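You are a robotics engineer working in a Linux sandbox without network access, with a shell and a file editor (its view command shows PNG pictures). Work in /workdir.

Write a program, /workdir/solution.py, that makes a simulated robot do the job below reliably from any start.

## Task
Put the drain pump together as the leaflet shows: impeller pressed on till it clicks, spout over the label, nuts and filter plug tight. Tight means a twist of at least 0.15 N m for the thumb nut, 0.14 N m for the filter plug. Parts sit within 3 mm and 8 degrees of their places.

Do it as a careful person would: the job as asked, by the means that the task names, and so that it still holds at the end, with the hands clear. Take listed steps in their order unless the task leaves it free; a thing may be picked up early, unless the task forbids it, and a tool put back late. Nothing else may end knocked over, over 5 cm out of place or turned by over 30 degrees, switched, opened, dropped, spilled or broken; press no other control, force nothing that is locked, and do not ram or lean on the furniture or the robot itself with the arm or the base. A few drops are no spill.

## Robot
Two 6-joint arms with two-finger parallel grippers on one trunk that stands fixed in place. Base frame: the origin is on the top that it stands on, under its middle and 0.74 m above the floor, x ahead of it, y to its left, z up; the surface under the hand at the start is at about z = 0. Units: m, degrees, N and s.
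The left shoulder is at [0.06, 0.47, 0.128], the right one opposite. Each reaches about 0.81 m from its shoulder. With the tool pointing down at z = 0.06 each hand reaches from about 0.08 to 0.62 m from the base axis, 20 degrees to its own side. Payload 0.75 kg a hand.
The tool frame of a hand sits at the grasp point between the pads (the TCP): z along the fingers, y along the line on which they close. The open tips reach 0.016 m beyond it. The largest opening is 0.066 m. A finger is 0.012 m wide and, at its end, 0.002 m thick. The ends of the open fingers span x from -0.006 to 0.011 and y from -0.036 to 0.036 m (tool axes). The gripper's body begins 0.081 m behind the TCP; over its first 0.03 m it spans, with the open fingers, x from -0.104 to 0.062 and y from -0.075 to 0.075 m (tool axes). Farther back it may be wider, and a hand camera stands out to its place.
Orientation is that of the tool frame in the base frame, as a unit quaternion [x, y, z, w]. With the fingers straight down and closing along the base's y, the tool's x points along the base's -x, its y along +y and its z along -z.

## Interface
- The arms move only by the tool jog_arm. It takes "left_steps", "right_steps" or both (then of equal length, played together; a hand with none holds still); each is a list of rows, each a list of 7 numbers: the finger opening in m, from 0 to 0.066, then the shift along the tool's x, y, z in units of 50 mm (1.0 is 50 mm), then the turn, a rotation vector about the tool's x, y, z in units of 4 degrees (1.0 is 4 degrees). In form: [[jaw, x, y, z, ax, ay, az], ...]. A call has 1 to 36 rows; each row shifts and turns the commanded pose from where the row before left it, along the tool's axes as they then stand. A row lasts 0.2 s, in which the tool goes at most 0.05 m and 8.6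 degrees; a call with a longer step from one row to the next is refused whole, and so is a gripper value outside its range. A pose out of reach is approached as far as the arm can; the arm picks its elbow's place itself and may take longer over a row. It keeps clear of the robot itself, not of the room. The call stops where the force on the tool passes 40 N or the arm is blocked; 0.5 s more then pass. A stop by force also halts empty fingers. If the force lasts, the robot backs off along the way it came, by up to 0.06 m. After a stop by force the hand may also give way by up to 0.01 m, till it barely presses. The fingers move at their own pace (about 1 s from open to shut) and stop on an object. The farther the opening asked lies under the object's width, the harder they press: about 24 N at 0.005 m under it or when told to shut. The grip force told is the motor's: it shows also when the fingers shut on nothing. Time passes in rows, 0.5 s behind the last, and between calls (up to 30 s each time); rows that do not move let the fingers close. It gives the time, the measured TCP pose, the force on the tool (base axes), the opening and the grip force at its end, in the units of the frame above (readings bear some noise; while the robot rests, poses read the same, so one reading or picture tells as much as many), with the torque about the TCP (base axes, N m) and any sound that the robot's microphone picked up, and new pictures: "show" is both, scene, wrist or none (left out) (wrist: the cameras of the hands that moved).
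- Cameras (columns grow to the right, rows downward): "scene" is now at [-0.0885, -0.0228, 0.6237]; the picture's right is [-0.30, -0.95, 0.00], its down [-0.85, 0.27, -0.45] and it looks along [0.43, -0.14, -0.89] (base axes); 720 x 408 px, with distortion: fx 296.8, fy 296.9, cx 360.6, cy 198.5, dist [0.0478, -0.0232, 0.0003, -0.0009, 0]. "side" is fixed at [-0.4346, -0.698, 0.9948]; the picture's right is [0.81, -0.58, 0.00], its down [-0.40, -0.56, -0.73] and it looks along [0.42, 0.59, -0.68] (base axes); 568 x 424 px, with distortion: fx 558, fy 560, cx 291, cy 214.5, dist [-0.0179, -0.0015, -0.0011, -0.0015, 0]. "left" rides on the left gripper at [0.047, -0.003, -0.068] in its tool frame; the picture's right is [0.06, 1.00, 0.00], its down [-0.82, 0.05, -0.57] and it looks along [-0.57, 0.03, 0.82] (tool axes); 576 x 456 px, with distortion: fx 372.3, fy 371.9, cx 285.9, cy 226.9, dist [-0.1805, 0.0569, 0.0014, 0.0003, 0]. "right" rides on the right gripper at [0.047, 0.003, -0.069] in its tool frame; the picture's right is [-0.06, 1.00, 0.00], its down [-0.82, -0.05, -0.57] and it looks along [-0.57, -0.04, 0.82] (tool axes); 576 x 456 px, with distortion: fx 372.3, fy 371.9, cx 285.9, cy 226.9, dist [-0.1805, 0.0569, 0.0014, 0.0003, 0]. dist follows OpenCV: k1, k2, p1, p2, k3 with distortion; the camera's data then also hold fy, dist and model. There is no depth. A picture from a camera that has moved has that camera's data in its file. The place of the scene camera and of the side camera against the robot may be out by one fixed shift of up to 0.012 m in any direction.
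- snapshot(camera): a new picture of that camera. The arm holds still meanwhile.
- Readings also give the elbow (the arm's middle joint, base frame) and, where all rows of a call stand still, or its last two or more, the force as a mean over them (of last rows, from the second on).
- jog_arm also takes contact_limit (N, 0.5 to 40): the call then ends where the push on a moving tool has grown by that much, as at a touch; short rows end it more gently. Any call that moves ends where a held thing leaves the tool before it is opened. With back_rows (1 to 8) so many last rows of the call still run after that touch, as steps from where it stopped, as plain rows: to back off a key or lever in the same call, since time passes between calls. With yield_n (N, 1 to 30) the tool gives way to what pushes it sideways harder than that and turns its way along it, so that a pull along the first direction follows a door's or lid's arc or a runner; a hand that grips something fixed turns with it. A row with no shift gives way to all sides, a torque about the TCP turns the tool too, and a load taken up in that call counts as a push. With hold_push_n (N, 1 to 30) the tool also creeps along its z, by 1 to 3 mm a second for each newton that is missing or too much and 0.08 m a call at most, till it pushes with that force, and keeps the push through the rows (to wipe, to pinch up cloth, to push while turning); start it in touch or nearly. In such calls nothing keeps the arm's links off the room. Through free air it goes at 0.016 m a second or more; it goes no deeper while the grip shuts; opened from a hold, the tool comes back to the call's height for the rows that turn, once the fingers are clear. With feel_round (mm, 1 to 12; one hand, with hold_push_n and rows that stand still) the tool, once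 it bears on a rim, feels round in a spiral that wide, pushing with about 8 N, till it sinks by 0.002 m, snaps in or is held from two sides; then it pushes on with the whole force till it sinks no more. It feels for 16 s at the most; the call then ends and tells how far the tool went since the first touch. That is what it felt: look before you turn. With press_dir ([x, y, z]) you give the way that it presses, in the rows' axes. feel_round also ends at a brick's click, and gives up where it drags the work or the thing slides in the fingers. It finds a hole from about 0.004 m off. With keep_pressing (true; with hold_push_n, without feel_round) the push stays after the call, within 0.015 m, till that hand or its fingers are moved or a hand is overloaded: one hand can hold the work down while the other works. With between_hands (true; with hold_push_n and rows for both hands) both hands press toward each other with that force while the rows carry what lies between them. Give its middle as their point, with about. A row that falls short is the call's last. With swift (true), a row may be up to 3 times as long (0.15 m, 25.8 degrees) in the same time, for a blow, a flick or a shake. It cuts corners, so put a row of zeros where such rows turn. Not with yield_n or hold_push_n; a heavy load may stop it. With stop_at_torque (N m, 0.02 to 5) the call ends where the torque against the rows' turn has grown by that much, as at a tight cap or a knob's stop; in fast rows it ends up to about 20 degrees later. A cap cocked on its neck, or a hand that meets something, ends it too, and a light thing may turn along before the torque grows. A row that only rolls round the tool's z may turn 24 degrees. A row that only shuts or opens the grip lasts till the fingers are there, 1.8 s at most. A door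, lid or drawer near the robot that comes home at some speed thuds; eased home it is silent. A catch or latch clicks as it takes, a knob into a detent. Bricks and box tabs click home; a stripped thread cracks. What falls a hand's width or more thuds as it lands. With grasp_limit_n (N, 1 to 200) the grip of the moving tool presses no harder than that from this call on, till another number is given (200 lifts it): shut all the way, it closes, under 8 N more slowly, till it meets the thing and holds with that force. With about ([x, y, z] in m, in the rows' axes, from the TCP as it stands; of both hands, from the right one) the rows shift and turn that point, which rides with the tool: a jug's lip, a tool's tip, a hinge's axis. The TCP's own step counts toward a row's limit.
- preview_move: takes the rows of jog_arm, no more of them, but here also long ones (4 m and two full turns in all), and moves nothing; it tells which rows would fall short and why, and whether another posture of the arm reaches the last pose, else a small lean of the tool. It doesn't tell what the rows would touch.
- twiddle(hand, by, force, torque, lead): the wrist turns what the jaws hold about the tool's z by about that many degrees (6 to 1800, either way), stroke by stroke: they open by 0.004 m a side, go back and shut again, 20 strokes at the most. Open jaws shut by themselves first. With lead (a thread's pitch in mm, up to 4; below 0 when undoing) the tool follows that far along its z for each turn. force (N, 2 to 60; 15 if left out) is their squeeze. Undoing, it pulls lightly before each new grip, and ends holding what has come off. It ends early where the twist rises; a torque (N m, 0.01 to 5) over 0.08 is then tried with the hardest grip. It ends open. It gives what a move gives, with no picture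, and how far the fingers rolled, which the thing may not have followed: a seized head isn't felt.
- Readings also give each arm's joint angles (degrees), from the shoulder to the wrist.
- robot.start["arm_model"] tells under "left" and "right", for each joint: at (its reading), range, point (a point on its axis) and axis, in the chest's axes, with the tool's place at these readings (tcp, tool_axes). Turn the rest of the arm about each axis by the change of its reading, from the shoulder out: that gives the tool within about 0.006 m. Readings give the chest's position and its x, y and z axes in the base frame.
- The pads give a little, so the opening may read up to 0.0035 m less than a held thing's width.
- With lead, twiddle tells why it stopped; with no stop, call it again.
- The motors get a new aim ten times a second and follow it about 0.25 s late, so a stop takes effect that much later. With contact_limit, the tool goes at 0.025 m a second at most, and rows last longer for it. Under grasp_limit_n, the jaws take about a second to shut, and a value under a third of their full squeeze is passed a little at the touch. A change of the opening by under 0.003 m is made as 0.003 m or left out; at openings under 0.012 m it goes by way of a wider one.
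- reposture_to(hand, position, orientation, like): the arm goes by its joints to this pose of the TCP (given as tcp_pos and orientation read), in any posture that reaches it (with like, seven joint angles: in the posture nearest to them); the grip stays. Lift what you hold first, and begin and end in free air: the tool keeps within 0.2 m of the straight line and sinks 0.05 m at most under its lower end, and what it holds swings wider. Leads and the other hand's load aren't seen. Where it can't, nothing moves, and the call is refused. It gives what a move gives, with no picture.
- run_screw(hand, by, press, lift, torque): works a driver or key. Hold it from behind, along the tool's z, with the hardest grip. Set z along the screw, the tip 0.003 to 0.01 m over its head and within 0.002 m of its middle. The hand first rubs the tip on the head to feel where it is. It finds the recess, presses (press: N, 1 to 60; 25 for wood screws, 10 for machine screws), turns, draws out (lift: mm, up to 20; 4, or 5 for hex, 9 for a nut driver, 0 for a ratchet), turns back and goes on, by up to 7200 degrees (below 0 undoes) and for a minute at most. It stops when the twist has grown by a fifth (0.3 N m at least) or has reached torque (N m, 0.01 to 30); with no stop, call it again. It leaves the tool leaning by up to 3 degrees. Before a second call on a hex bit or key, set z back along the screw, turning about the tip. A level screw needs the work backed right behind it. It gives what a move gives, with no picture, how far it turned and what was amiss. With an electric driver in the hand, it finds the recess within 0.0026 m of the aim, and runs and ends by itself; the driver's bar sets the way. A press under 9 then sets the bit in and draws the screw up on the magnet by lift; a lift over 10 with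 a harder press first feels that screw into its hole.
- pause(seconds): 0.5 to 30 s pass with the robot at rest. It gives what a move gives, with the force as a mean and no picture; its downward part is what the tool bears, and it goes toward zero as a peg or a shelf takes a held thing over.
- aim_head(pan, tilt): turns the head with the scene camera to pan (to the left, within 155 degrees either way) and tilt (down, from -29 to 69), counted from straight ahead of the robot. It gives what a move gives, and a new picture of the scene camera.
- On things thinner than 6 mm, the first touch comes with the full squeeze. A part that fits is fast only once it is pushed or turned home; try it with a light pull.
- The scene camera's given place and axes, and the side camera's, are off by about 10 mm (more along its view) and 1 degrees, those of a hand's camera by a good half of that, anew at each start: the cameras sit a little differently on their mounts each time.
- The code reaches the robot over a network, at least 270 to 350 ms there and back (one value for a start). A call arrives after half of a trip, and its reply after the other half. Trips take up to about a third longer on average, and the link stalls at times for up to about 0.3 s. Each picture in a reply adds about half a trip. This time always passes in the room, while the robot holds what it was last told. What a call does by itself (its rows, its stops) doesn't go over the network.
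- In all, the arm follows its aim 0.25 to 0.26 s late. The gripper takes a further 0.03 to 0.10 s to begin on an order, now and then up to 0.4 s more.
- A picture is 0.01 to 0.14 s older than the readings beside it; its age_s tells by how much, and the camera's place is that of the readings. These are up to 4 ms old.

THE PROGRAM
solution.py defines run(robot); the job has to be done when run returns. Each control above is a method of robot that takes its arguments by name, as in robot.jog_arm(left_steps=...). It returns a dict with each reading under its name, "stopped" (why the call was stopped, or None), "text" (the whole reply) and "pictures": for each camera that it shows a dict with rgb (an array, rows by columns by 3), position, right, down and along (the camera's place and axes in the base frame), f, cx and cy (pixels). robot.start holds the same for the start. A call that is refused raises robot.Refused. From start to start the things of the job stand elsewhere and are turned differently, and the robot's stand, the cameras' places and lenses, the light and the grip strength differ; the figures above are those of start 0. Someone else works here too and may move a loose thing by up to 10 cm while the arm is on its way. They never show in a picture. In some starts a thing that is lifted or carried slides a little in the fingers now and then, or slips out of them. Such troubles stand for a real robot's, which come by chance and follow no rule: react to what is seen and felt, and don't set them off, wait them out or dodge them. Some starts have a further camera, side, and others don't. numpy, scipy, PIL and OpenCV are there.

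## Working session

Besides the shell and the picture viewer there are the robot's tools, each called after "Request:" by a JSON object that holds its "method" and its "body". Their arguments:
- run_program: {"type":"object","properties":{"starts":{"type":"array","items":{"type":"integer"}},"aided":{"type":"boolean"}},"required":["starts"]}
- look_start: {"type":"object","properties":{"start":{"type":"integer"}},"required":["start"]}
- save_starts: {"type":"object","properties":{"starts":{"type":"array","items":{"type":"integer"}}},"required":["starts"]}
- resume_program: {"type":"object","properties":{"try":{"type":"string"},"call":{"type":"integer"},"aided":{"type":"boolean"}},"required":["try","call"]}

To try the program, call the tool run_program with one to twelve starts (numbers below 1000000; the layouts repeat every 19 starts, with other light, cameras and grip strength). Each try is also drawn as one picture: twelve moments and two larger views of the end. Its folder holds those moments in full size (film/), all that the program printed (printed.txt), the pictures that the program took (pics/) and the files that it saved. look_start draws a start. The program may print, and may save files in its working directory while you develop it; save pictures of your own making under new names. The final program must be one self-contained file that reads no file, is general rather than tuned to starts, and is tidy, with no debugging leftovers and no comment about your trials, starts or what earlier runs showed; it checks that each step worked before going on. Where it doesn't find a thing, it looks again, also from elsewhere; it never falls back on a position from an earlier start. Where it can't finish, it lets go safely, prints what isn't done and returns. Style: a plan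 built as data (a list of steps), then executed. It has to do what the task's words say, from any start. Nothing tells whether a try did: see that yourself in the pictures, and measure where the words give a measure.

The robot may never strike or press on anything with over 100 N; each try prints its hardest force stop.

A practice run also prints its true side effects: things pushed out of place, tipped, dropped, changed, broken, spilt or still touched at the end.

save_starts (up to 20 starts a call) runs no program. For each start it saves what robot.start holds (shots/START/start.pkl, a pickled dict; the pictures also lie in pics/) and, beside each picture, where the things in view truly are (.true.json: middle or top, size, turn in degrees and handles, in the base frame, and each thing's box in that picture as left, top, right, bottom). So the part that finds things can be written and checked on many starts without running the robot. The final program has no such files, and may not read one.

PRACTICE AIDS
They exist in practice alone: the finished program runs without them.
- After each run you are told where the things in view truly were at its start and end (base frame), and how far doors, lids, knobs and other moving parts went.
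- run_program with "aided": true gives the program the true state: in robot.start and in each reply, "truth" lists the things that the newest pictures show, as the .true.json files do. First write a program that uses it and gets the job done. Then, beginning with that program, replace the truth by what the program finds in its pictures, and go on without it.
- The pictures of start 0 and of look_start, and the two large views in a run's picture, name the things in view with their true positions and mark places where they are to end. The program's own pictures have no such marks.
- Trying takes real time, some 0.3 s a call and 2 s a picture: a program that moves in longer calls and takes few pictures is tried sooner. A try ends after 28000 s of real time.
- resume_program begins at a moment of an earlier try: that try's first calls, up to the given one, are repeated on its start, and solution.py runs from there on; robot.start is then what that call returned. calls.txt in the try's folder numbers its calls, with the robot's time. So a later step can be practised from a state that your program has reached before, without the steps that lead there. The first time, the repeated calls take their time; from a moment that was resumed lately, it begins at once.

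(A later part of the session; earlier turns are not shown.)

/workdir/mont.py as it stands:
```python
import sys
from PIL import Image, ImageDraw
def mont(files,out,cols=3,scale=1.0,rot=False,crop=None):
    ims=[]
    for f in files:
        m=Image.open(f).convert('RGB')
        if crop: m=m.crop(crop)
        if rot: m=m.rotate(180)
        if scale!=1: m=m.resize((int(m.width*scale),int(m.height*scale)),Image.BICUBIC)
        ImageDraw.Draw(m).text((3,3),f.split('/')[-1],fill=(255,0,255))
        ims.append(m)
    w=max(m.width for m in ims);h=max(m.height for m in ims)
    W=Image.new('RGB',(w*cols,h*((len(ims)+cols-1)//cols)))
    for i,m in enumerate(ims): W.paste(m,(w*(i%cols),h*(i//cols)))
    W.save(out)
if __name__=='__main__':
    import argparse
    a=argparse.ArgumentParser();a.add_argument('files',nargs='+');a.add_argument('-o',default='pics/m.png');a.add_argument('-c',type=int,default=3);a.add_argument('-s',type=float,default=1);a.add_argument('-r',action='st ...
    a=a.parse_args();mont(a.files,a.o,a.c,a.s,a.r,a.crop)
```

View /workdir/pics/m.png

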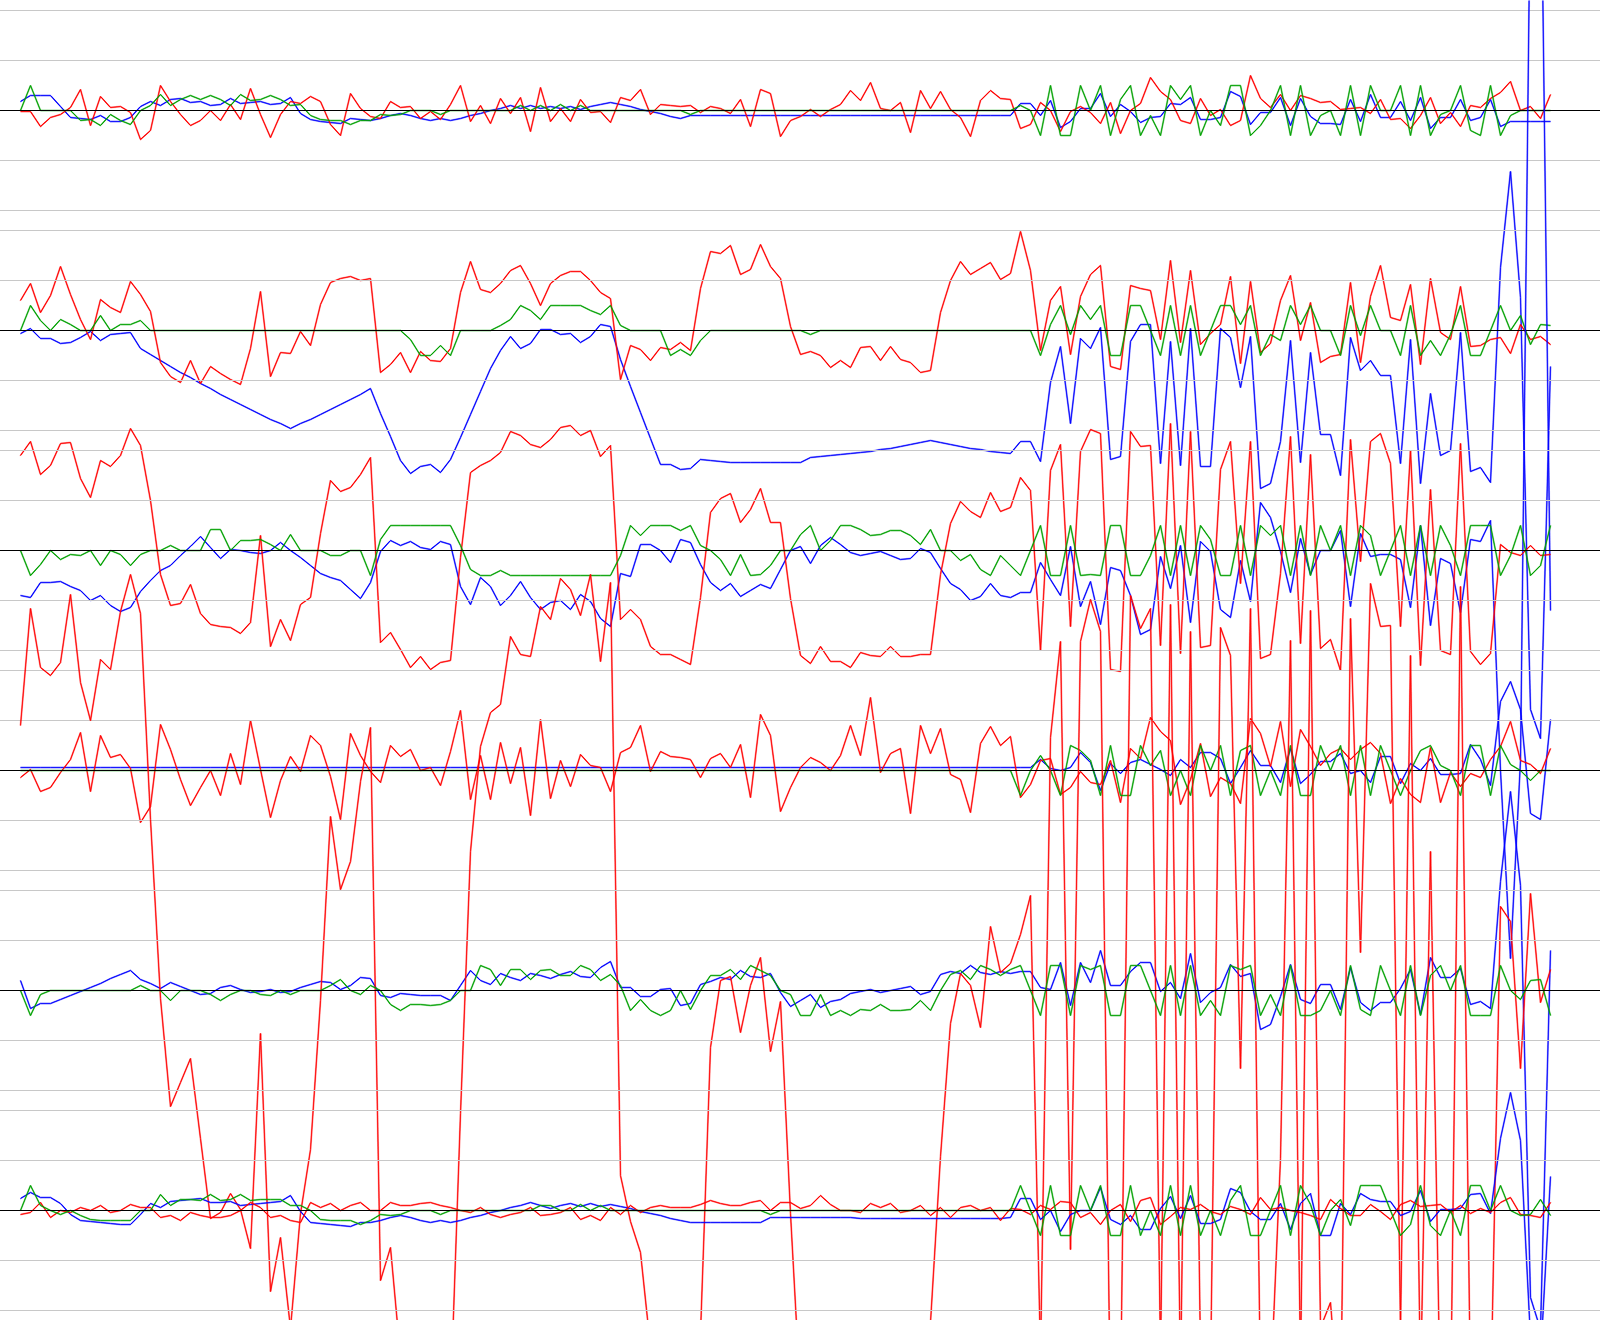

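```bash
cd /workdir; mkdir -p dev; cat > dev/arm0.py <<'EOF'
import numpy as np, pickle
from scipy.spatial.transform import Rotation as Rot
J6=[0,1,3,4,5,6]
DOWN = np.array([[-1,0,0],[0,1,0],[0,0,-1.]])
def Rz(d): return Rot.from_euler('z',d,degrees=True).as_matrix()
def Ry(d): return Rot.from_euler('y',d,degrees=True).as_matrix()
def Rx(d): return Rot.from_euler('x',d,degrees=True).as_matrix()
def expm(v):
    a=np.linalg.norm(v)
    K=np.array([[0,-v[2],v[1]],[v[2],0,-v[0]],[-v[1],v[0],0]])
    if a<1e-9: return np.eye(3)+K
    return np.eye(3)+np.sin(a)/a*K+(1-np.cos(a))/a**2*K@K
def logm(R): return Rot.from_matrix(R).as_rotvec()
class Kin:
    def __init__(s,start,h):
        m=start['arm_model'][h]
        s.q0=np.radians(np.array(m['at'])[J6])
        s.pt=np.array(m['point'])[J6]+[0,0,0.128]
        ax=np.array(m['axis'])[J6]; s.ax=ax/np.linalg.norm(ax,axis=1)[:,None]
        s.p0=np.array(m['tcp'])+[0,0,0.128]
        s.R0=Rot.from_matrix(np.array(m['tool_axes']).T).as_matrix()
    def fk(s,q,jac=False):
        R=np.eye(3);t=np.zeros(3);A=[];P=[]
        for i in range(6):
            A.append(R@s.ax[i]);P.append(R@s.pt[i]+t)
            Ri=expm(s.ax[i]*(q[i]-s.q0[i]))
            t=t+R@(s.pt[i]-Ri@s.pt[i]);R=R@Ri
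        p=R@s.p0+t
        if not jac: return p,R@s.R0
        A=np.array(A);P=np.array(P)
        return p,R@s.R0,np.vstack([np.cross(A,p-P).T,A.T])
    def ik(s,p,R,q):
        q=np.array(q,float)
        for _ in range(30):
            p1,R1,J=s.fk(q,True)
            e=np.r_[p-p1,logm(R@R1.T)]
            if np.abs(e).max()<1e-8: break
            d=np.linalg.solve(J.T@J+1e-8*np.eye(6),J.T@e)
            q+=d*min(1,0.3/np.abs(d).max())
        return q
class Arm:
    def __init__(s,X,h):
        s.X=X;s.h=h;s.K=Kin(X.r.start,h);s.jaw=0.066
        s.cmd=s.pose()
        s.hi=np.radians([0.3,0,0.1,0.25,0.35,0.3]); s.lo=np.radians([-0.3,-2.0,-1.0,-0.25,-0.2,-0.3])
    def pose(s):
        return np.array(s.X.last[s.h+'_tcp_pos']), Rot.from_quat(s.X.last[s.h+'_orientation']).as_matrix()
    def q(s):
        q=np.radians(np.array(s.X.last[s.h+'_joint angles'])[J6])
        p,R,J=s.K.fk(q,True);pm,Rm=s.pose()
        W=np.r_[[1/0.00007]*3,[1/0.0008]*3]
        A=np.vstack([J*W[:,None],np.eye(6)/0.0006]);b=np.r_[W*np.r_[pm-p,logm(Rm@R.T)],np.zeros(6)]
        return q+np.linalg.lstsq(A,b,rcond=None)[0]
    def send(s,poses,show='none',**k):
        rows=[];p0,R0=s.cmd
        for p,R in poses:
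            rows.append([float(v) for v in [s.jaw,*(R0.T@(p-p0)/0.05),*(np.degrees(logm(R0.T@R))/4)]]);p0,R0=p,R
        s.X.last=s.X.r.jog_arm(**{s.h+'_steps':rows},show=show,**k)
        s.cmd=(p0,R0)
    def rep(s,p,R):
        s.X.last=s.X.r.reposture_to(hand=s.h,position=list(map(float,p)),orientation=list(Rot.from_matrix(R).as_quat()))
        s.cmd=(np.array(p),R); s.rec('rep',np.array(p),R)
    def rec(s,kind,p,R):
        p1,R1=s.pose();L=s.X.last;h=s.h
        q=s.q();e=s.K.ik(*s.cmd,q)-q
        print(kind,h[0],p.round(4),'err',((p1-p)*1000).round(1),'rot',np.degrees(logm(R1@R.T)).round(1),'e',np.degrees(e).round(2),'F',L[h+'_contact_force'],L['stopped'] or '')
        s.X.log.append((kind,h,s.cmd,L,(p,R)))
    def go(s,p,R,step=0.025,ang=6,show='none',wait=0,tag='go',**k):
        p=np.array(p,float);q=s.q();p0,R0=s.K.fk(q);qs=q.copy()
        rv=logm(R0.T@R)
        n=int(max(1,np.ceil(np.linalg.norm(p-p0)/step),np.ceil(np.degrees(np.linalg.norm(rv))/ang)))
        poses=[];off=np.clip(s.K.ik(*s.cmd,q)-q,s.lo,s.hi);side=np.zeros(6);stuck=q.copy()
        for i in range(1,n+1):
            q=s.K.ik(p0+(p-p0)*i/n,R0@expm(rv*i/n),q)
            d=q-stuck;mv=np.abs(d)>np.radians(0.03)
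            side=np.where(mv,np.sign(d),side);stuck=np.where(mv,q,stuck)
            off=np.where(side>0,s.hi,np.where(side<0,s.lo,(s.hi+s.lo)/2))
            poses.append(s.K.fk(stuck+off))
        s.send(poses+poses[-1:]*wait,show=show,**k)
        q1=s.q();e=stuck+off-q1
        if not s.X.last['stopped']:
            moved=np.abs(q1-qs)>np.radians(0.08)
            for j in range(6):
                if side[j]>0: s.hi[j]+=(e[j]-s.hi[j])*(0.6 if moved[j] else 1)
                if side[j]<0: s.lo[j]+=(e[j]-s.lo[j])*(0.6 if moved[j] else 1)
        s.rec(tag,p,R)
class X:
    def __init__(s,robot):
        s.r=robot;s.last=robot.start;s.log=[('start',None,None,robot.start,None)]
        s.L=Arm(s,'left');s.R=Arm(s,'right')
    def save(s): pickle.dump(s.log,open('log.pkl','wb'))
CAM=np.array([0.047,0,-0.068]);ALONG=np.array([-0.57,0,0.82])
def lookpose(T,R,r): return np.array(T)-R@(CAM+ALONG*r)
EOF
cat dev/arm0.py > solution.py; cat >> solution.py <<'EOF'
def run(robot):
    x=X(robot);L=x.L;Rr=x.R
    rng=np.random.default_rng(0)
    Rr.rep([0.25,-0.3,0.22],DOWN)
    L.rep([0.2,0.1,0.25],DOWN)
    def look(A,T,yaw,tilt,r,tag):
        R=Rz(yaw)@Ry(-tilt)@DOWN
        p=lookpose(T,R,r)
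        try:
            A.go(p,R,wait=2,show='wrist',tag=tag)
        except robot.Refused as e: print('refused',e)
    M=[0.19,-0.032,0.06]
    for yaw,tilt,r in [(0,0,0.2),(0,0,0.15),(-30,0,0.16),(-60,0,0.16),(-90,0,0.17),(-90,25,0.19),(-70,35,0.2),(-30,0,0.2),(30,0,0.17),(60,0,0.18),(0,-20,0.17)]:
        look(L,M,yaw,tilt,r,'motor')
    c=np.array([0.19,-0.03,0.13])
    for i in range(14):
        p=c+rng.normal(size=3)*0.006
        for k in range(3): L.go(p,DOWN,step=0.005,tag='t%d'%k)
    L.go([0.18,0.15,0.18],DOWN)
    for T,n in [([0.23,0.15,0.04],'rotor'),([0.23,0.245,0.022],'gasket'),([0.13,0.26,0.018],'plate'),([0.13,0.2,0.016],'seal'),([0.13,0.14,0.018],'imp')]:
        for yaw,tilt,r in [(0,0,0.15),(-45,0,0.14),(0,25,0.16),(0,-25,0.14)]:
            look(L,T,yaw,tilt,r,n)
    L.go([0.18,0.25,0.2],DOWN)
    for T,n,r0 in [([0.23,-0.27,0.044],'housing',0.17),([0.13,-0.185,0.045],'plug',0.14),([0.125,-0.25,0.02],'nut',0.15)]:
        for yaw,tilt,r in [(0,0,r0),(45,0,r0),(90,0,r0),(0,25,r0+.02),(0,-30,r0),(-40,0,r0)]:
            look(Rr,T,yaw,tilt,r,n)
    Rr.go([0.25,-0.2,0.2],DOWN)
    for j in [0.066,0.05,0.04,0.03,0.02,0.01,0.0]:
        L.jaw=j;Rr.jaw=j
        L.go([0.18,0.25,0.06],Ry(15)@DOWN,wait=5,show='wrist',tag='jaw')
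        Rr.go([0.3,-0.1,0.1],DOWN,wait=5,show='wrist',tag='jaw')
    x.save()
EOF
```

```text
(no output)
```

Request:
{"method": "run_program", "body": {"starts": [0], "aided": true}}

```text
start 0: the program ran to its end; ended at 243 s after 110 calls; force stops 0; side effects: none; picture: runs/004_start0/film.png
truly, at the start (base frame, m): pump motor middle [0.19, -0.032, 0.044], turned -101.0 degrees; rotor middle [0.23, 0.15, 0.041], turned -90.0 degrees; bearing plate middle [0.13, 0.26, 0.018], turned -90.0 degrees; shaft seal middle [0.13, 0.2, 0.016], turned -90.0 degrees; gasket ring middle [0.23, 0.245, 0.022], turned -90.0 degrees; pump housing middle [0.227, -0.27, 0.044], turned -90.0 degrees; impeller middle [0.13, 0.14, 0.018], turned -90.0 degrees; thumb nut middle [0.125, -0.25, 0.019], turned 0.0 degrees; thumb nut middle [0.125, -0.305, 0.019], turned 0.0 degrees; filter plug middle [0.13, -0.185, 0.036], turned 0.0 degrees; pump leaflet middle [0.403, 0.309, 0.133], turned -89.0 degrees; rotor board middle [0.18, 0.2, 0.012], turned -90.0 degrees; housing board middle [0.18, -0.24, 0.021], turned -90.0 degrees
truly, at the end (base frame, m): pump motor middle [0.19, -0.032, 0.044], turned -101.0 degrees; rotor middle [0.23, 0.15, 0.041], turned -90.0 degrees; bearing plate middle [0.13, 0.26, 0.018], turned -90.0 degrees; shaft seal middle [0.194, 0.172, 0.016], turned -95.0 degrees; gasket ring middle [0.23, 0.245, 0.022], turned -90.0 degrees; pump housing middle [0.227, -0.27, 0.044], turned -90.0 degrees; impeller middle [0.13, 0.14, 0.018], turned -90.0 degrees; thumb nut middle [0.125, -0.25, 0.019], turned 0.0 degrees; thumb nut middle [0.125, -0.305, 0.019], turned 0.0 degrees; filter plug middle [0.13, -0.185, 0.036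], turned 0.0 degrees; rotor board middle [0.18, 0.2, 0.012], turned -90.0 degrees; housing board middle [0.18, -0.24, 0.021], turned -90.0 degrees; pump leaflet middle [0.403, 0.309, 0.133], turned -89.0 degrees
 0.5 -2.1  0. ] rot [-0.4 -0.  -0.4] e [-0.17 -1.18 -0.05  0.07  0.15 -0.26] F [-0.2, 4.1, -1.6] 
nut r [ 0.125  -0.2885  0.075 ] err [-0.2  1.3  1.7] rot [ 0.3 -0.2 -0.1] e [-0.43 -1.01  0.21 -0.03 -0.31 -0.43] F [1.0, 4.0, 0.8] 
nut r [ 0.0496 -0.25    0.0636] err [-2.8  1.3 -1.4] rot [0.3 0.  0.2] e [-0.34 -0.18 -1.02  0.05  0.68 -0.49] F [1.8, -3.5, 0.4] 
nut r [ 0.1192 -0.25    0.0869] err [1.2 0.  0.7] rot [ 0.4 -0.5  0.1] e [-0.3   0.31 -1.06  0.19  0.7  -0.17] F [-3.5, -2.4, 0.3] 
nut r [ 0.0955 -0.2253  0.075 ] err [-0.4 -0.1 -0.4] rot [-0.1 -0.1  0.3] e [-0.24  0.08 -1.04  0.07  0.57 -0.11] F [0.1, -4.5, -1.6] 
go r [ 0.25 -0.2   0.2 ] err [-1.2 -3.1 -0.8] rot [-0.3  0.3 -0.3] e [-0.15  0.46 -1.58 -0.01  0.39 -0.41] F [-3.2, -2.6, -3.1] 
jaw l [0.18 0.25 0.06] err [-2.   0.4  0.8] rot [0.2 0.2 0.1] e [-0.42  0.35 -0.15  0.1  -0.33 -0.46] F [0.0, -1.0, 1.4] 
jaw r [ 0.3 -0.1  0.1] err [ 1.4 -0.5 -2.8] rot [ 0.3 -0.1  0. ] e [ 0.02  0.29 -1.88  0.    0.54  0.08] F [-2.9, -4.7, -0.5] 
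jaw l [0.18 0.25 0.06] err [-0.8  1.4 -0.3] rot [0.2 0.3 0.1] e [-0.18  0.31 -0.8  -0.19 -0.37 -0.22] F [-1.7, 2.7, 0.5] 
jaw r [ 0.3 -0.1  0.1] err [1.6 1.  1.3] rot [ 0.3 -0.1  0. ] e [ 0.07 -0.42 -1.36 -0.07  0.51  0.13] F [-2.4, -4.5, -1.6] 
jaw l [0.18 0.25 0.06] err [ 0.2  1.4 -0.4] rot [-0.   0.1 -0.1] e [ 0.32  0.37 -0.92 -0.23 -0.27  0.23] F [-0.7, 3.1, 1.0] 
jaw r [ 0.3 -0.1  0.1] err [-1.6 -3.9 -4.3] rot [-0.7  0.5  0. ] e [ 0.14 -1.16 -0.67 -0.11  0.5   0.22] F [2.8, 4.0, 1.7] 
jaw l [0.18 0.25 0.06] err [-0.5 -0.3 -0.6] rot [ 0.1  0.1 -0.4] e [ 0.14  0.22 -0.9   0.13 -0.01  0.39] F [-3.0, 2.9, 0.2] 
jaw r [ 0.3 -0.1  0.1] err [-0.6  0.4 -0.4] rot [0. 0. 0.] e [ 0.04 -1.21 -1.49 -0.1   0.37  0.16] F [-1.8, -2.0, -2.6] 
jaw l [0.18 0.25 0.06] err [ 0.6 -0.3  2.6] rot [ 0.  -0.1  0.3] e [-0.19 -1.38 -0.27  0.23 -0.21 -0.08] F [0.7, -1.9, -2.7] 
jaw r [ 0.3 -0.1  0.1] err [ 0.9  0.2 -0.3] rot [ 0.1 -0.1  0. ] e [-0.14 -1.31 -0.83  0.01  0.39 -0.28] F [-0.5, 0.3, -1.5] 
jaw l [0.18 0.25 0.06] err [ 1.1 -0.9  0.4] rot [-0.4 -0.1 -0.2] e [ 0.12  0.31 -0.04  0.11 -0.1   0.26] F [-0.1, 0.1, 1.0] 
jaw r [ 0.3 -0.1  0.1] err [-0.5  0.5 -0.1] rot [-0.1  0.   0. ] e [-0.03 -1.38 -0.25  0.02  0.41  0.05] F [2.3, 2.7, -0.1] 
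jaw l [0.18 0.25 0.06] err [ 0.8  0.3 -0.5] rot [-0.  -0.1 -0.2] e [ 0.36  0.15 -0.03 -0.21 -0.02  0.49] F [-0.2, -0.2, 0.8] 
jaw r [ 0.3 -0.1  0.1] err [-1.3 -0.4 -1.6] rot [-0.3  0.1  0. ] e [-0.34 -1.48 -0.42  0.23  0.15 -0.53] F [2.6, 3.7, 1.3]
```

```bash
cd /workdir; head -60 runs/004_start0/printed.txt | cut -c1-150; ls runs/004_start0/pics/*.png | xargs -n1 basename | tr '\n' ' '
```

```text
rep r [ 0.25 -0.3   0.22] err [ 0.7  2.6 -5.3] rot [-0.9  1.  -0.2] e [-0.31 -1.41  0.19 -0.01 -0.18 -0.48] F [3.0, 2.4, 1.0] 
rep l [0.2  0.1  0.25] err [ 1.1  1.9 -4.4] rot [0.5 0.2 0. ] e [ 0.28  0.09 -0.98 -0.05  0.48  0.31] F [-1.9, 5.3, -3.3] 
motor l [ 0.123 -0.032  0.156] err [ 0.8  0.2 -1.2] rot [ 0.2 -0.1 -0.3] e [ 0.33 -0.1  -1.07 -0.08  0.36  0.62] F [-0.9, 8.1, -2.6] 
motor l [ 0.1515 -0.032   0.115 ] err [ 1.2  0.2 -3.4] rot [ 0.2  0.  -0.3] e [-0.18 -0.29 -0.15  0.29  0.1   0.13] F [-0.6, 0.3, 2.1] 
motor l [ 0.1517 -0.0099  0.1232] err [ 0.9  1.2 -5.2] rot [0.6 0.3 0.3] e [ 0.01 -2.41 -0.37  0.02  0.1  -0.11] F [-0.1, -8.5, 1.0] 
motor l [0.1679 0.0063 0.1232] err [ 0.   0.5 -1.4] rot [0.3 0.1 0.1] e [-0.07 -2.45 -0.19 -0.13 -0.15 -0.14] F [-0.3, -3.0, -1.1] 
motor l [0.19   0.0179 0.1314] err [-1.9  0.3 -1.2] rot [ 0.5 -0.2 -0. ] e [-0.37 -2.53 -0.18  0.06  0.08 -0.41] F [0.7, -4.4, -0.2] 
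motor l [0.19   0.0607 0.1137] err [ 2.3 -0.1  5.4] rot [-0.4 -0.4  0.1] e [-0.05 -1.92  0.1   0.45 -0.34 -0.39] F [2.0, -5.8, -0.5] 
motor l [0.1524 0.0713 0.1002] err [-0.9  1.1  4.1] rot [-0.2  0.2  0.2] e [ 0.28 -1.42  0.04 -0.72 -0.85  0.93] F [1.2, -4.6, -1.4] 
motor l [0.132  0.0015 0.156 ] err [ 0.1 -1.7  1.3] rot [-0.2 -0.2  0.6] e [-0.18 -0.39 -0.49  0.39  0.05  0.16] F [-1.2, 6.0, -2.5] 
motor l [ 0.1468 -0.057   0.1314] err [-1.   1.3 -0.1] rot [0.2 0.3 0.3] e [-0.15 -0.11 -1.1   0.11  0.09  0.11] F [-0.6, 2.9, 0.2] 
motor l [ 0.1622 -0.0802  0.1396] err [ 1.5 -0.3  0. ] rot [ 0.3 -0.2  0. ] e [-0.11 -0.62 -0.14 -0.13 -0.34  0.35] F [-2.9, 10.5, -3.1] 
motor l [ 0.1675 -0.032   0.1442] err [ 1.8 -1.3 -8. ] rot [0.6 0.1 0.1] e [-0.03 -1.56 -0.02  0.33 -0.15 -0.41] F [-1.8, 3.7, -2.7] 
t0 l [ 0.1908 -0.0308  0.1338] err [-0.3 -2.  -9.6] rot [0.6 0.3 0. ] e [ 0.28 -2.92  0.26 -0.42 -0.31  0.3 ] F [2.5, -8.9, 1.7] 
t1 l [ 0.1908 -0.0308  0.1338] err [-0.8 -0.4 -5.5] rot [0.3 0.2 0. ] e [ 0.07 -2.94 -0.02 -0.45  0.1  -0.06] F [0.6, -5.3, -0.9] 
t2 l [ 0.1908 -0.0308  0.1338] err [ 0.5  0.8 -2.8] rot [0.6 0.  0. ] e [-0.06 -3.11 -0.09 -0.29 -0.21 -0.02] F [0.4, -0.5, -3.1] 
t0 l [ 0.1906 -0.0332  0.1322] err [-0.5 -1.   3.9] rot [-0.6  0.2 -0.1] e [ 0.33 -0.88  0.21 -0.07 -0.54  0.42] F [-1.7, 8.3, -2.3] 
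t1 l [ 0.1906 -0.0332  0.1322] err [-0.3 -1.5  2.6] rot [-0.6 -0.3 -0.2] e [ 0.19 -0.61  0.09 -0.18 -0.18  0.45] F [0.6, -2.4, 0.7] 
t2 l [ 0.1906 -0.0332  0.1322] err [-0.6 -0.2  1.3] rot [-0.2 -0.2 -0.2] e [-0.2  -0.37 -0.09  0.24  0.09  0.03] F [-1.4, 2.0, 1.1] 
t0 l [ 0.1978 -0.0243  0.1258] err [-0.3 -1.5  2.4] rot [-0.3  0.  -0.1] e [-0.25 -2.95  0.43  0.18 -0.44 -0.32] F [1.9, -8.7, 0.4] 
t1 l [ 0.1978 -0.0243  0.1258] err [ 1.4  0.1 -0.3] rot [-0.1 -0.1  0.1] e [-0.1  -1.61  0.1  -0.19 -0.14  0.49] F [1.1, -2.4, -1.4] 
t2 l [ 0.1978 -0.0243  0.1258] err [-1.7  0.3 -2. ] rot [0.1 0.1 0.1] e [ 0.1  -0.33 -0.37  0.12  0.29  0.25] F [1.6, -1.5, 2.0] 
t0 l [ 0.1824 -0.0337  0.1302] err [-0.5  2.2 -2.4] rot [0.8 0.1 0.1] e [ 0.12 -0.45 -0.45 -0.09 -0.09  0.21] F [-1.2, 8.2, -1.9] 
t1 l [ 0.1824 -0.0337  0.1302] err [-0.4 -0.7  1.9] rot [ 0.   0.  -0.2] e [-0.2  -3.08  0.22  0.12 -0.69 -0.16] F [-0.7, -0.2, -2.8] 
t2 l [ 0.1824 -0.0337  0.1302] err [ 0.4 -2.1  4.1] rot [-0.8 -0.2 -0.1] e [-0.24 -2.89  0.6  -0.08 -0.55  0.29] F [1.9, -9.4, 1.9] 
t0 l [ 0.176  -0.0313  0.1225] err [-0.4 -0.4  0.7] rot [-0.2  0.1  0.2] e [ 0.13 -2.9   0.44 -0.04 -0.54  0.08] F [3.2, -9.0, 1.1] 
t1 l [ 0.176  -0.0313  0.1225] err [-0.   1.5 -1.5] rot [ 0.2  0.2 -0.2] e [ 0.04 -0.28 -0.31 -0.26  0.2   0.15] F [0.1, -2.6, 2.0] 
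t2 l [ 0.176  -0.0313  0.1225] err [ 0.9  2.  -1.6] rot [ 0.3  0.  -0.3] e [ 0.22 -0.16 -0.51 -0.12  0.25  0.51] F [0.0, 1.9, 0.4] 
t0 l [ 0.1856 -0.0333  0.1281] err [ 0.5  2.1 -2.1] rot [0.5 0.  0.3] e [-0.16 -0.2  -0.85  0.1   0.05 -0.27] F [-2.4, 8.4, -2.0] 
t1 l [ 0.1856 -0.0333  0.1281] err [ 0.2 -1.9  2.7] rot [-0.5  0.1  0.1] e [ 0.26 -2.99 -0.1  -0.08 -0.67 -0.23] F [0.2, -0.8, -2.1] 
t2 l [ 0.1856 -0.0333  0.1281] err [-0.3 -2.1  4. ] rot [-0.6 -0.1 -0.1] e [ 0.18 -2.94  1.12 -0.21 -0.81 -0.17] F [1.5, -6.9, -0.7] 
t0 l [ 0.1925 -0.0237  0.1292] err [-0.6  2.  -1.1] rot [ 0.2  0.  -0.1] e [-0.21 -2.62  0.31 -0.15 -0.52 -0.07] F [1.7, -9.0, 0.8] 
t1 l [ 0.1925 -0.0237  0.1292] err [-0.2  2.6 -1.3] rot [0.5 0.  0.3] e [ 0.05  0.14 -1.17  0.08  0.27  0.15] F [-1.9, 4.6, -0.9] 
t2 l [ 0.1925 -0.0237  0.1292] err [ 0.4 -0.3 -1.3] rot [0.2 0.  0. ] e [-0.   -0.08 -1.04  0.14  0.16 -0.09] F [-1.7, 6.9, -2.2] 
t0 l [ 0.1982 -0.034   0.1321] err [ 0.6 -0.7 -0.4] rot [ 0.2  0.  -0.1] e [-0.18 -0.33 -0.57  0.17 -0.13  0.02] F [-3.2, 7.5, -3.3] 
t1 l [ 0.1982 -0.034   0.1321] err [-0.2  0.7 -2.2] rot [0.1 0.1 0.2] e [ 0.01 -2.64  0.01  0.1  -0.22  0.11] F [2.1, -9.1, 0.4] 
t2 l [ 0.1982 -0.034   0.1321] err [ 0.9  0.3 -0.9] rot [-0.1 -0.1  0. ] e [ 0.07 -0.08 -1.16 -0.12  0.38  0.02] F [-2.1, 7.0, -1.8] 
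t0 l [ 0.1954 -0.0294  0.1255] err [ 1.9  0.2 -1.3] rot [-0.1 -0.1 -0.2] e [ 0.38 -2.68 -0.01  0.23  0.    0.56] F [2.5, -8.6, 1.6] 
t1 l [ 0.1954 -0.0294  0.1255] err [-0.  -0.7  0.7] rot [-0.2  0.  -0.2] e [ 0.31 -1.4  -0.86  0.18  0.41  0.61] F [-1.5, 4.2, -2.5] 
t2 l [ 0.1954 -0.0294  0.1255] err [-1.3  0.4 -0.4] rot [0.2 0.1 0.1] e [-0.04 -1.39  0.06 -0.2  -0.08  0.31] F [1.3, -4.9, 1.8] 
t0 l [ 0.1845 -0.0327  0.1313] err [-1.4  1.5 -0.8] rot [0.3 0.1 0.2] e [ 0.2  -1.37 -1.14 -0.16  0.13  0.11] F [0.5, 2.6, -2.0] 
t1 l [ 0.1845 -0.0327  0.1313] err [ 0.8 -1.3  0.3] rot [-0.3 -0.1  0.2] e [-0.14 -0.14 -0.89  0.03  0.09 -0.17] F [-1.2, 6.8, -1.9] 
t2 l [ 0.1845 -0.0327  0.1313] err [-0.7  0.8 -0. ] rot [0.2 0.1 0.1] e [ 0.22 -2.68  0.06 -0.07 -0.03 -0.25] F [1.6, -9.3, 1.9] 
t0 l [ 0.1839 -0.0313  0.129 ] err [-0.7  0.8  0.5] rot [ 0.5  0.2 -0.1] e [ 0.01 -2.9   0.53 -0.24 -0.77 -0.18] F [2.0, -8.9, 1.5] 
t1 l [ 0.1839 -0.0313  0.129 ] err [ 0.4  1.4 -0. ] rot [ 0.3 -0.1 -0.2] e [ 0.05 -2.79  0.3  -0.01 -0.75  0.4 ] F [1.9, -6.2, -0.1] 
t2 l [ 0.1839 -0.0313  0.129 ] err [ 0.8 -2.1  2.2] rot [-0.6 -0.2  0.3] e [ 0.05 -1.47 -0.57  0.25 -0.4   0.05] F [0.3, 3.5, -2.6] 
t0 l [ 0.1932 -0.0287  0.1321] err [-0.9 -0.1  3.2] rot [-0.1  0.  -0.1] e [-0.24 -2.71 -0.23  0.18 -0.46 -0.14] F [-0.9, 0.5, -3.1] 
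t1 l [ 0.1932 -0.0287  0.1321] err [ 0.9  1.6 -3.3] rot [ 0.3 -0.1  0. ] e [-0.14 -0.06 -0.42  0.07 -0.1   0.18] F [0.9, -2.9, 2.1] 
t2 l [ 0.1932 -0.0287  0.1321] err [-0.1  0.6 -3. ] rot [0.3 0.3 0. ] e [ 0.29 -0.27 -0.65  0.02 -0.19  0.08] F [-1.0, 7.1, -1.5] 
t0 l [ 0.1861 -0.0308  0.1347] err [-1.1 -0.2 -0.2] rot [ 0.   0.2 -0.1] e [ 0.24 -2.75 -0.59 -0.18 -0.21  0.28] F [0.3, 0.1, -3.0] 
t1 l [ 0.1861 -0.0308  0.1347] err [ 0.1 -1.  -0. ] rot [-0.5  0.   0.1] e [-0.15 -1.39 -0.69 -0.27  0.18  0.15] F [1.3, -6.3, 1.0] 
t2 l [ 0.1861 -0.0308  0.1347] err [ 0.6 -0.4 -0.6] rot [-0.3 -0.1 -0.1] e [ 0.08 -0.11 -0.88 -0.2   0.21  0.03] F [-0.3, 1.2, 0.0] 
t0 l [ 0.199  -0.0376  0.1391] err [-1.8 -0.1 -1.4] rot [ 0.  -0.1 -0.1] e [-0.37 -0.   -1.24 -0.02  0.57 -0.19] F [-2.8, 8.6, -2.3] 
t1 l [ 0.199  -0.0376  0.1391] err [-1.5 -0.2 -0.3] rot [0.2 0.  0. ] e [-0.45 -0.15 -0.94  0.13  0.26 -0.3 ] F [-3.0, 8.9, -2.0] 
t2 l [ 0.199  -0.0376  0.1391] err [2.5 0.6 0.2] rot [0.  0.2 0.1] e [-0.1  -2.84  0.09 -0.05 -0.42 -0.06] F [2.8, -9.6, 2.5] 
go l [0.18 0.15 0.18] err [0.5 2.4 6.5] rot [-0.9 -0.3  0.1] e [ 0.01 -1.69 -0.05 -0.26  0.13  0.01] F [1.7, -5.1, 0.8] 
rotor l [0.1915 0.15   0.095 ] err [ 1.2 -2.4  2.7] rot [-0.3 -0.2  0.2] e [-0.13 -0.12  0.55 -0.11 -0.61 -0.37] F [-0.9, -1.7, 3.2] 
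rotor l [0.2068 0.1732 0.0868] err [-0.9 -0.5  2.8] rot [-0.5 -0.  -0.2] e [-0.21 -1.62  0.26 -0.17 -0.53 -0.1 ] F [1.8, -4.4, -0.3] 
rotor l [0.1632 0.15   0.0786] err [-1.3 -1.1  3.8] rot [-0.7  0.2 -0.1] e [ 0.16  0.54 -0.9  -0.46  0.22  0.43] F [0.8, 4.4, 0.4] 
rotor l [0.2201 0.15   0.0963] err [ 2.5  0.8 -1.1] rot [ 0.4 -0.  -0.2] e [ 0.01 -0.15 -0.5   0.36 -0.12 -0.07] F [-3.7, 3.8, 0.0] 
000_left.png 000_right.png 000_scene.png 000_side.png 003_left.png 005_left.png 006_left.png 007_left.png 009_left.png 010_left.png 011_left.png 013_left.png 014_left.png 016_left.png 017_left.png 071_left.png 072_left.png 074_left.png 075_left.png 077_left.png 078_left.png 080_left.png 081_left.png 083_left.png 084_left.png 085_left.png 087_left.png 088_left.png 089_left.png 091_left.png 092_left.png 093_left.png 095_left.png 096_left.png 097_left.png 100_right.png 101_right.png 103_right.png 104_right.png 105_right.png 107_right.png 108_right.png 109_right.png 111_right.png 112_right.png 113_right.png 115_right.png 116_right.png 117_right.png 118_right.png 120_right.png 121_right.png 122_right.png 125_left.png 126_right.png 127_left.png 129_right.png 130_left.png 131_right.png 132_left.png 133_right.png 134_left.png 136_right.png 137_left.png 138_right.png 139_left.png 140_right.png 
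```

```bash
cd /workdir/runs/004_start0/pics; python3 ../../../mont.py 009_left.png 010_left.png 011_left.png 016_left.png 074_left.png 078_left.png 080_left.png 084_left.png 096_left.png -r -o /workdir/pics/m.png;  python3 ../../../mont.py 101_right.png 103_right.png 104_right.png 105_right.png 111_right.png 112_right.png 118_right.png 120_right.png 140_right.png -r -o /workdir/pics/m2.png
```

```text
(no output)
```

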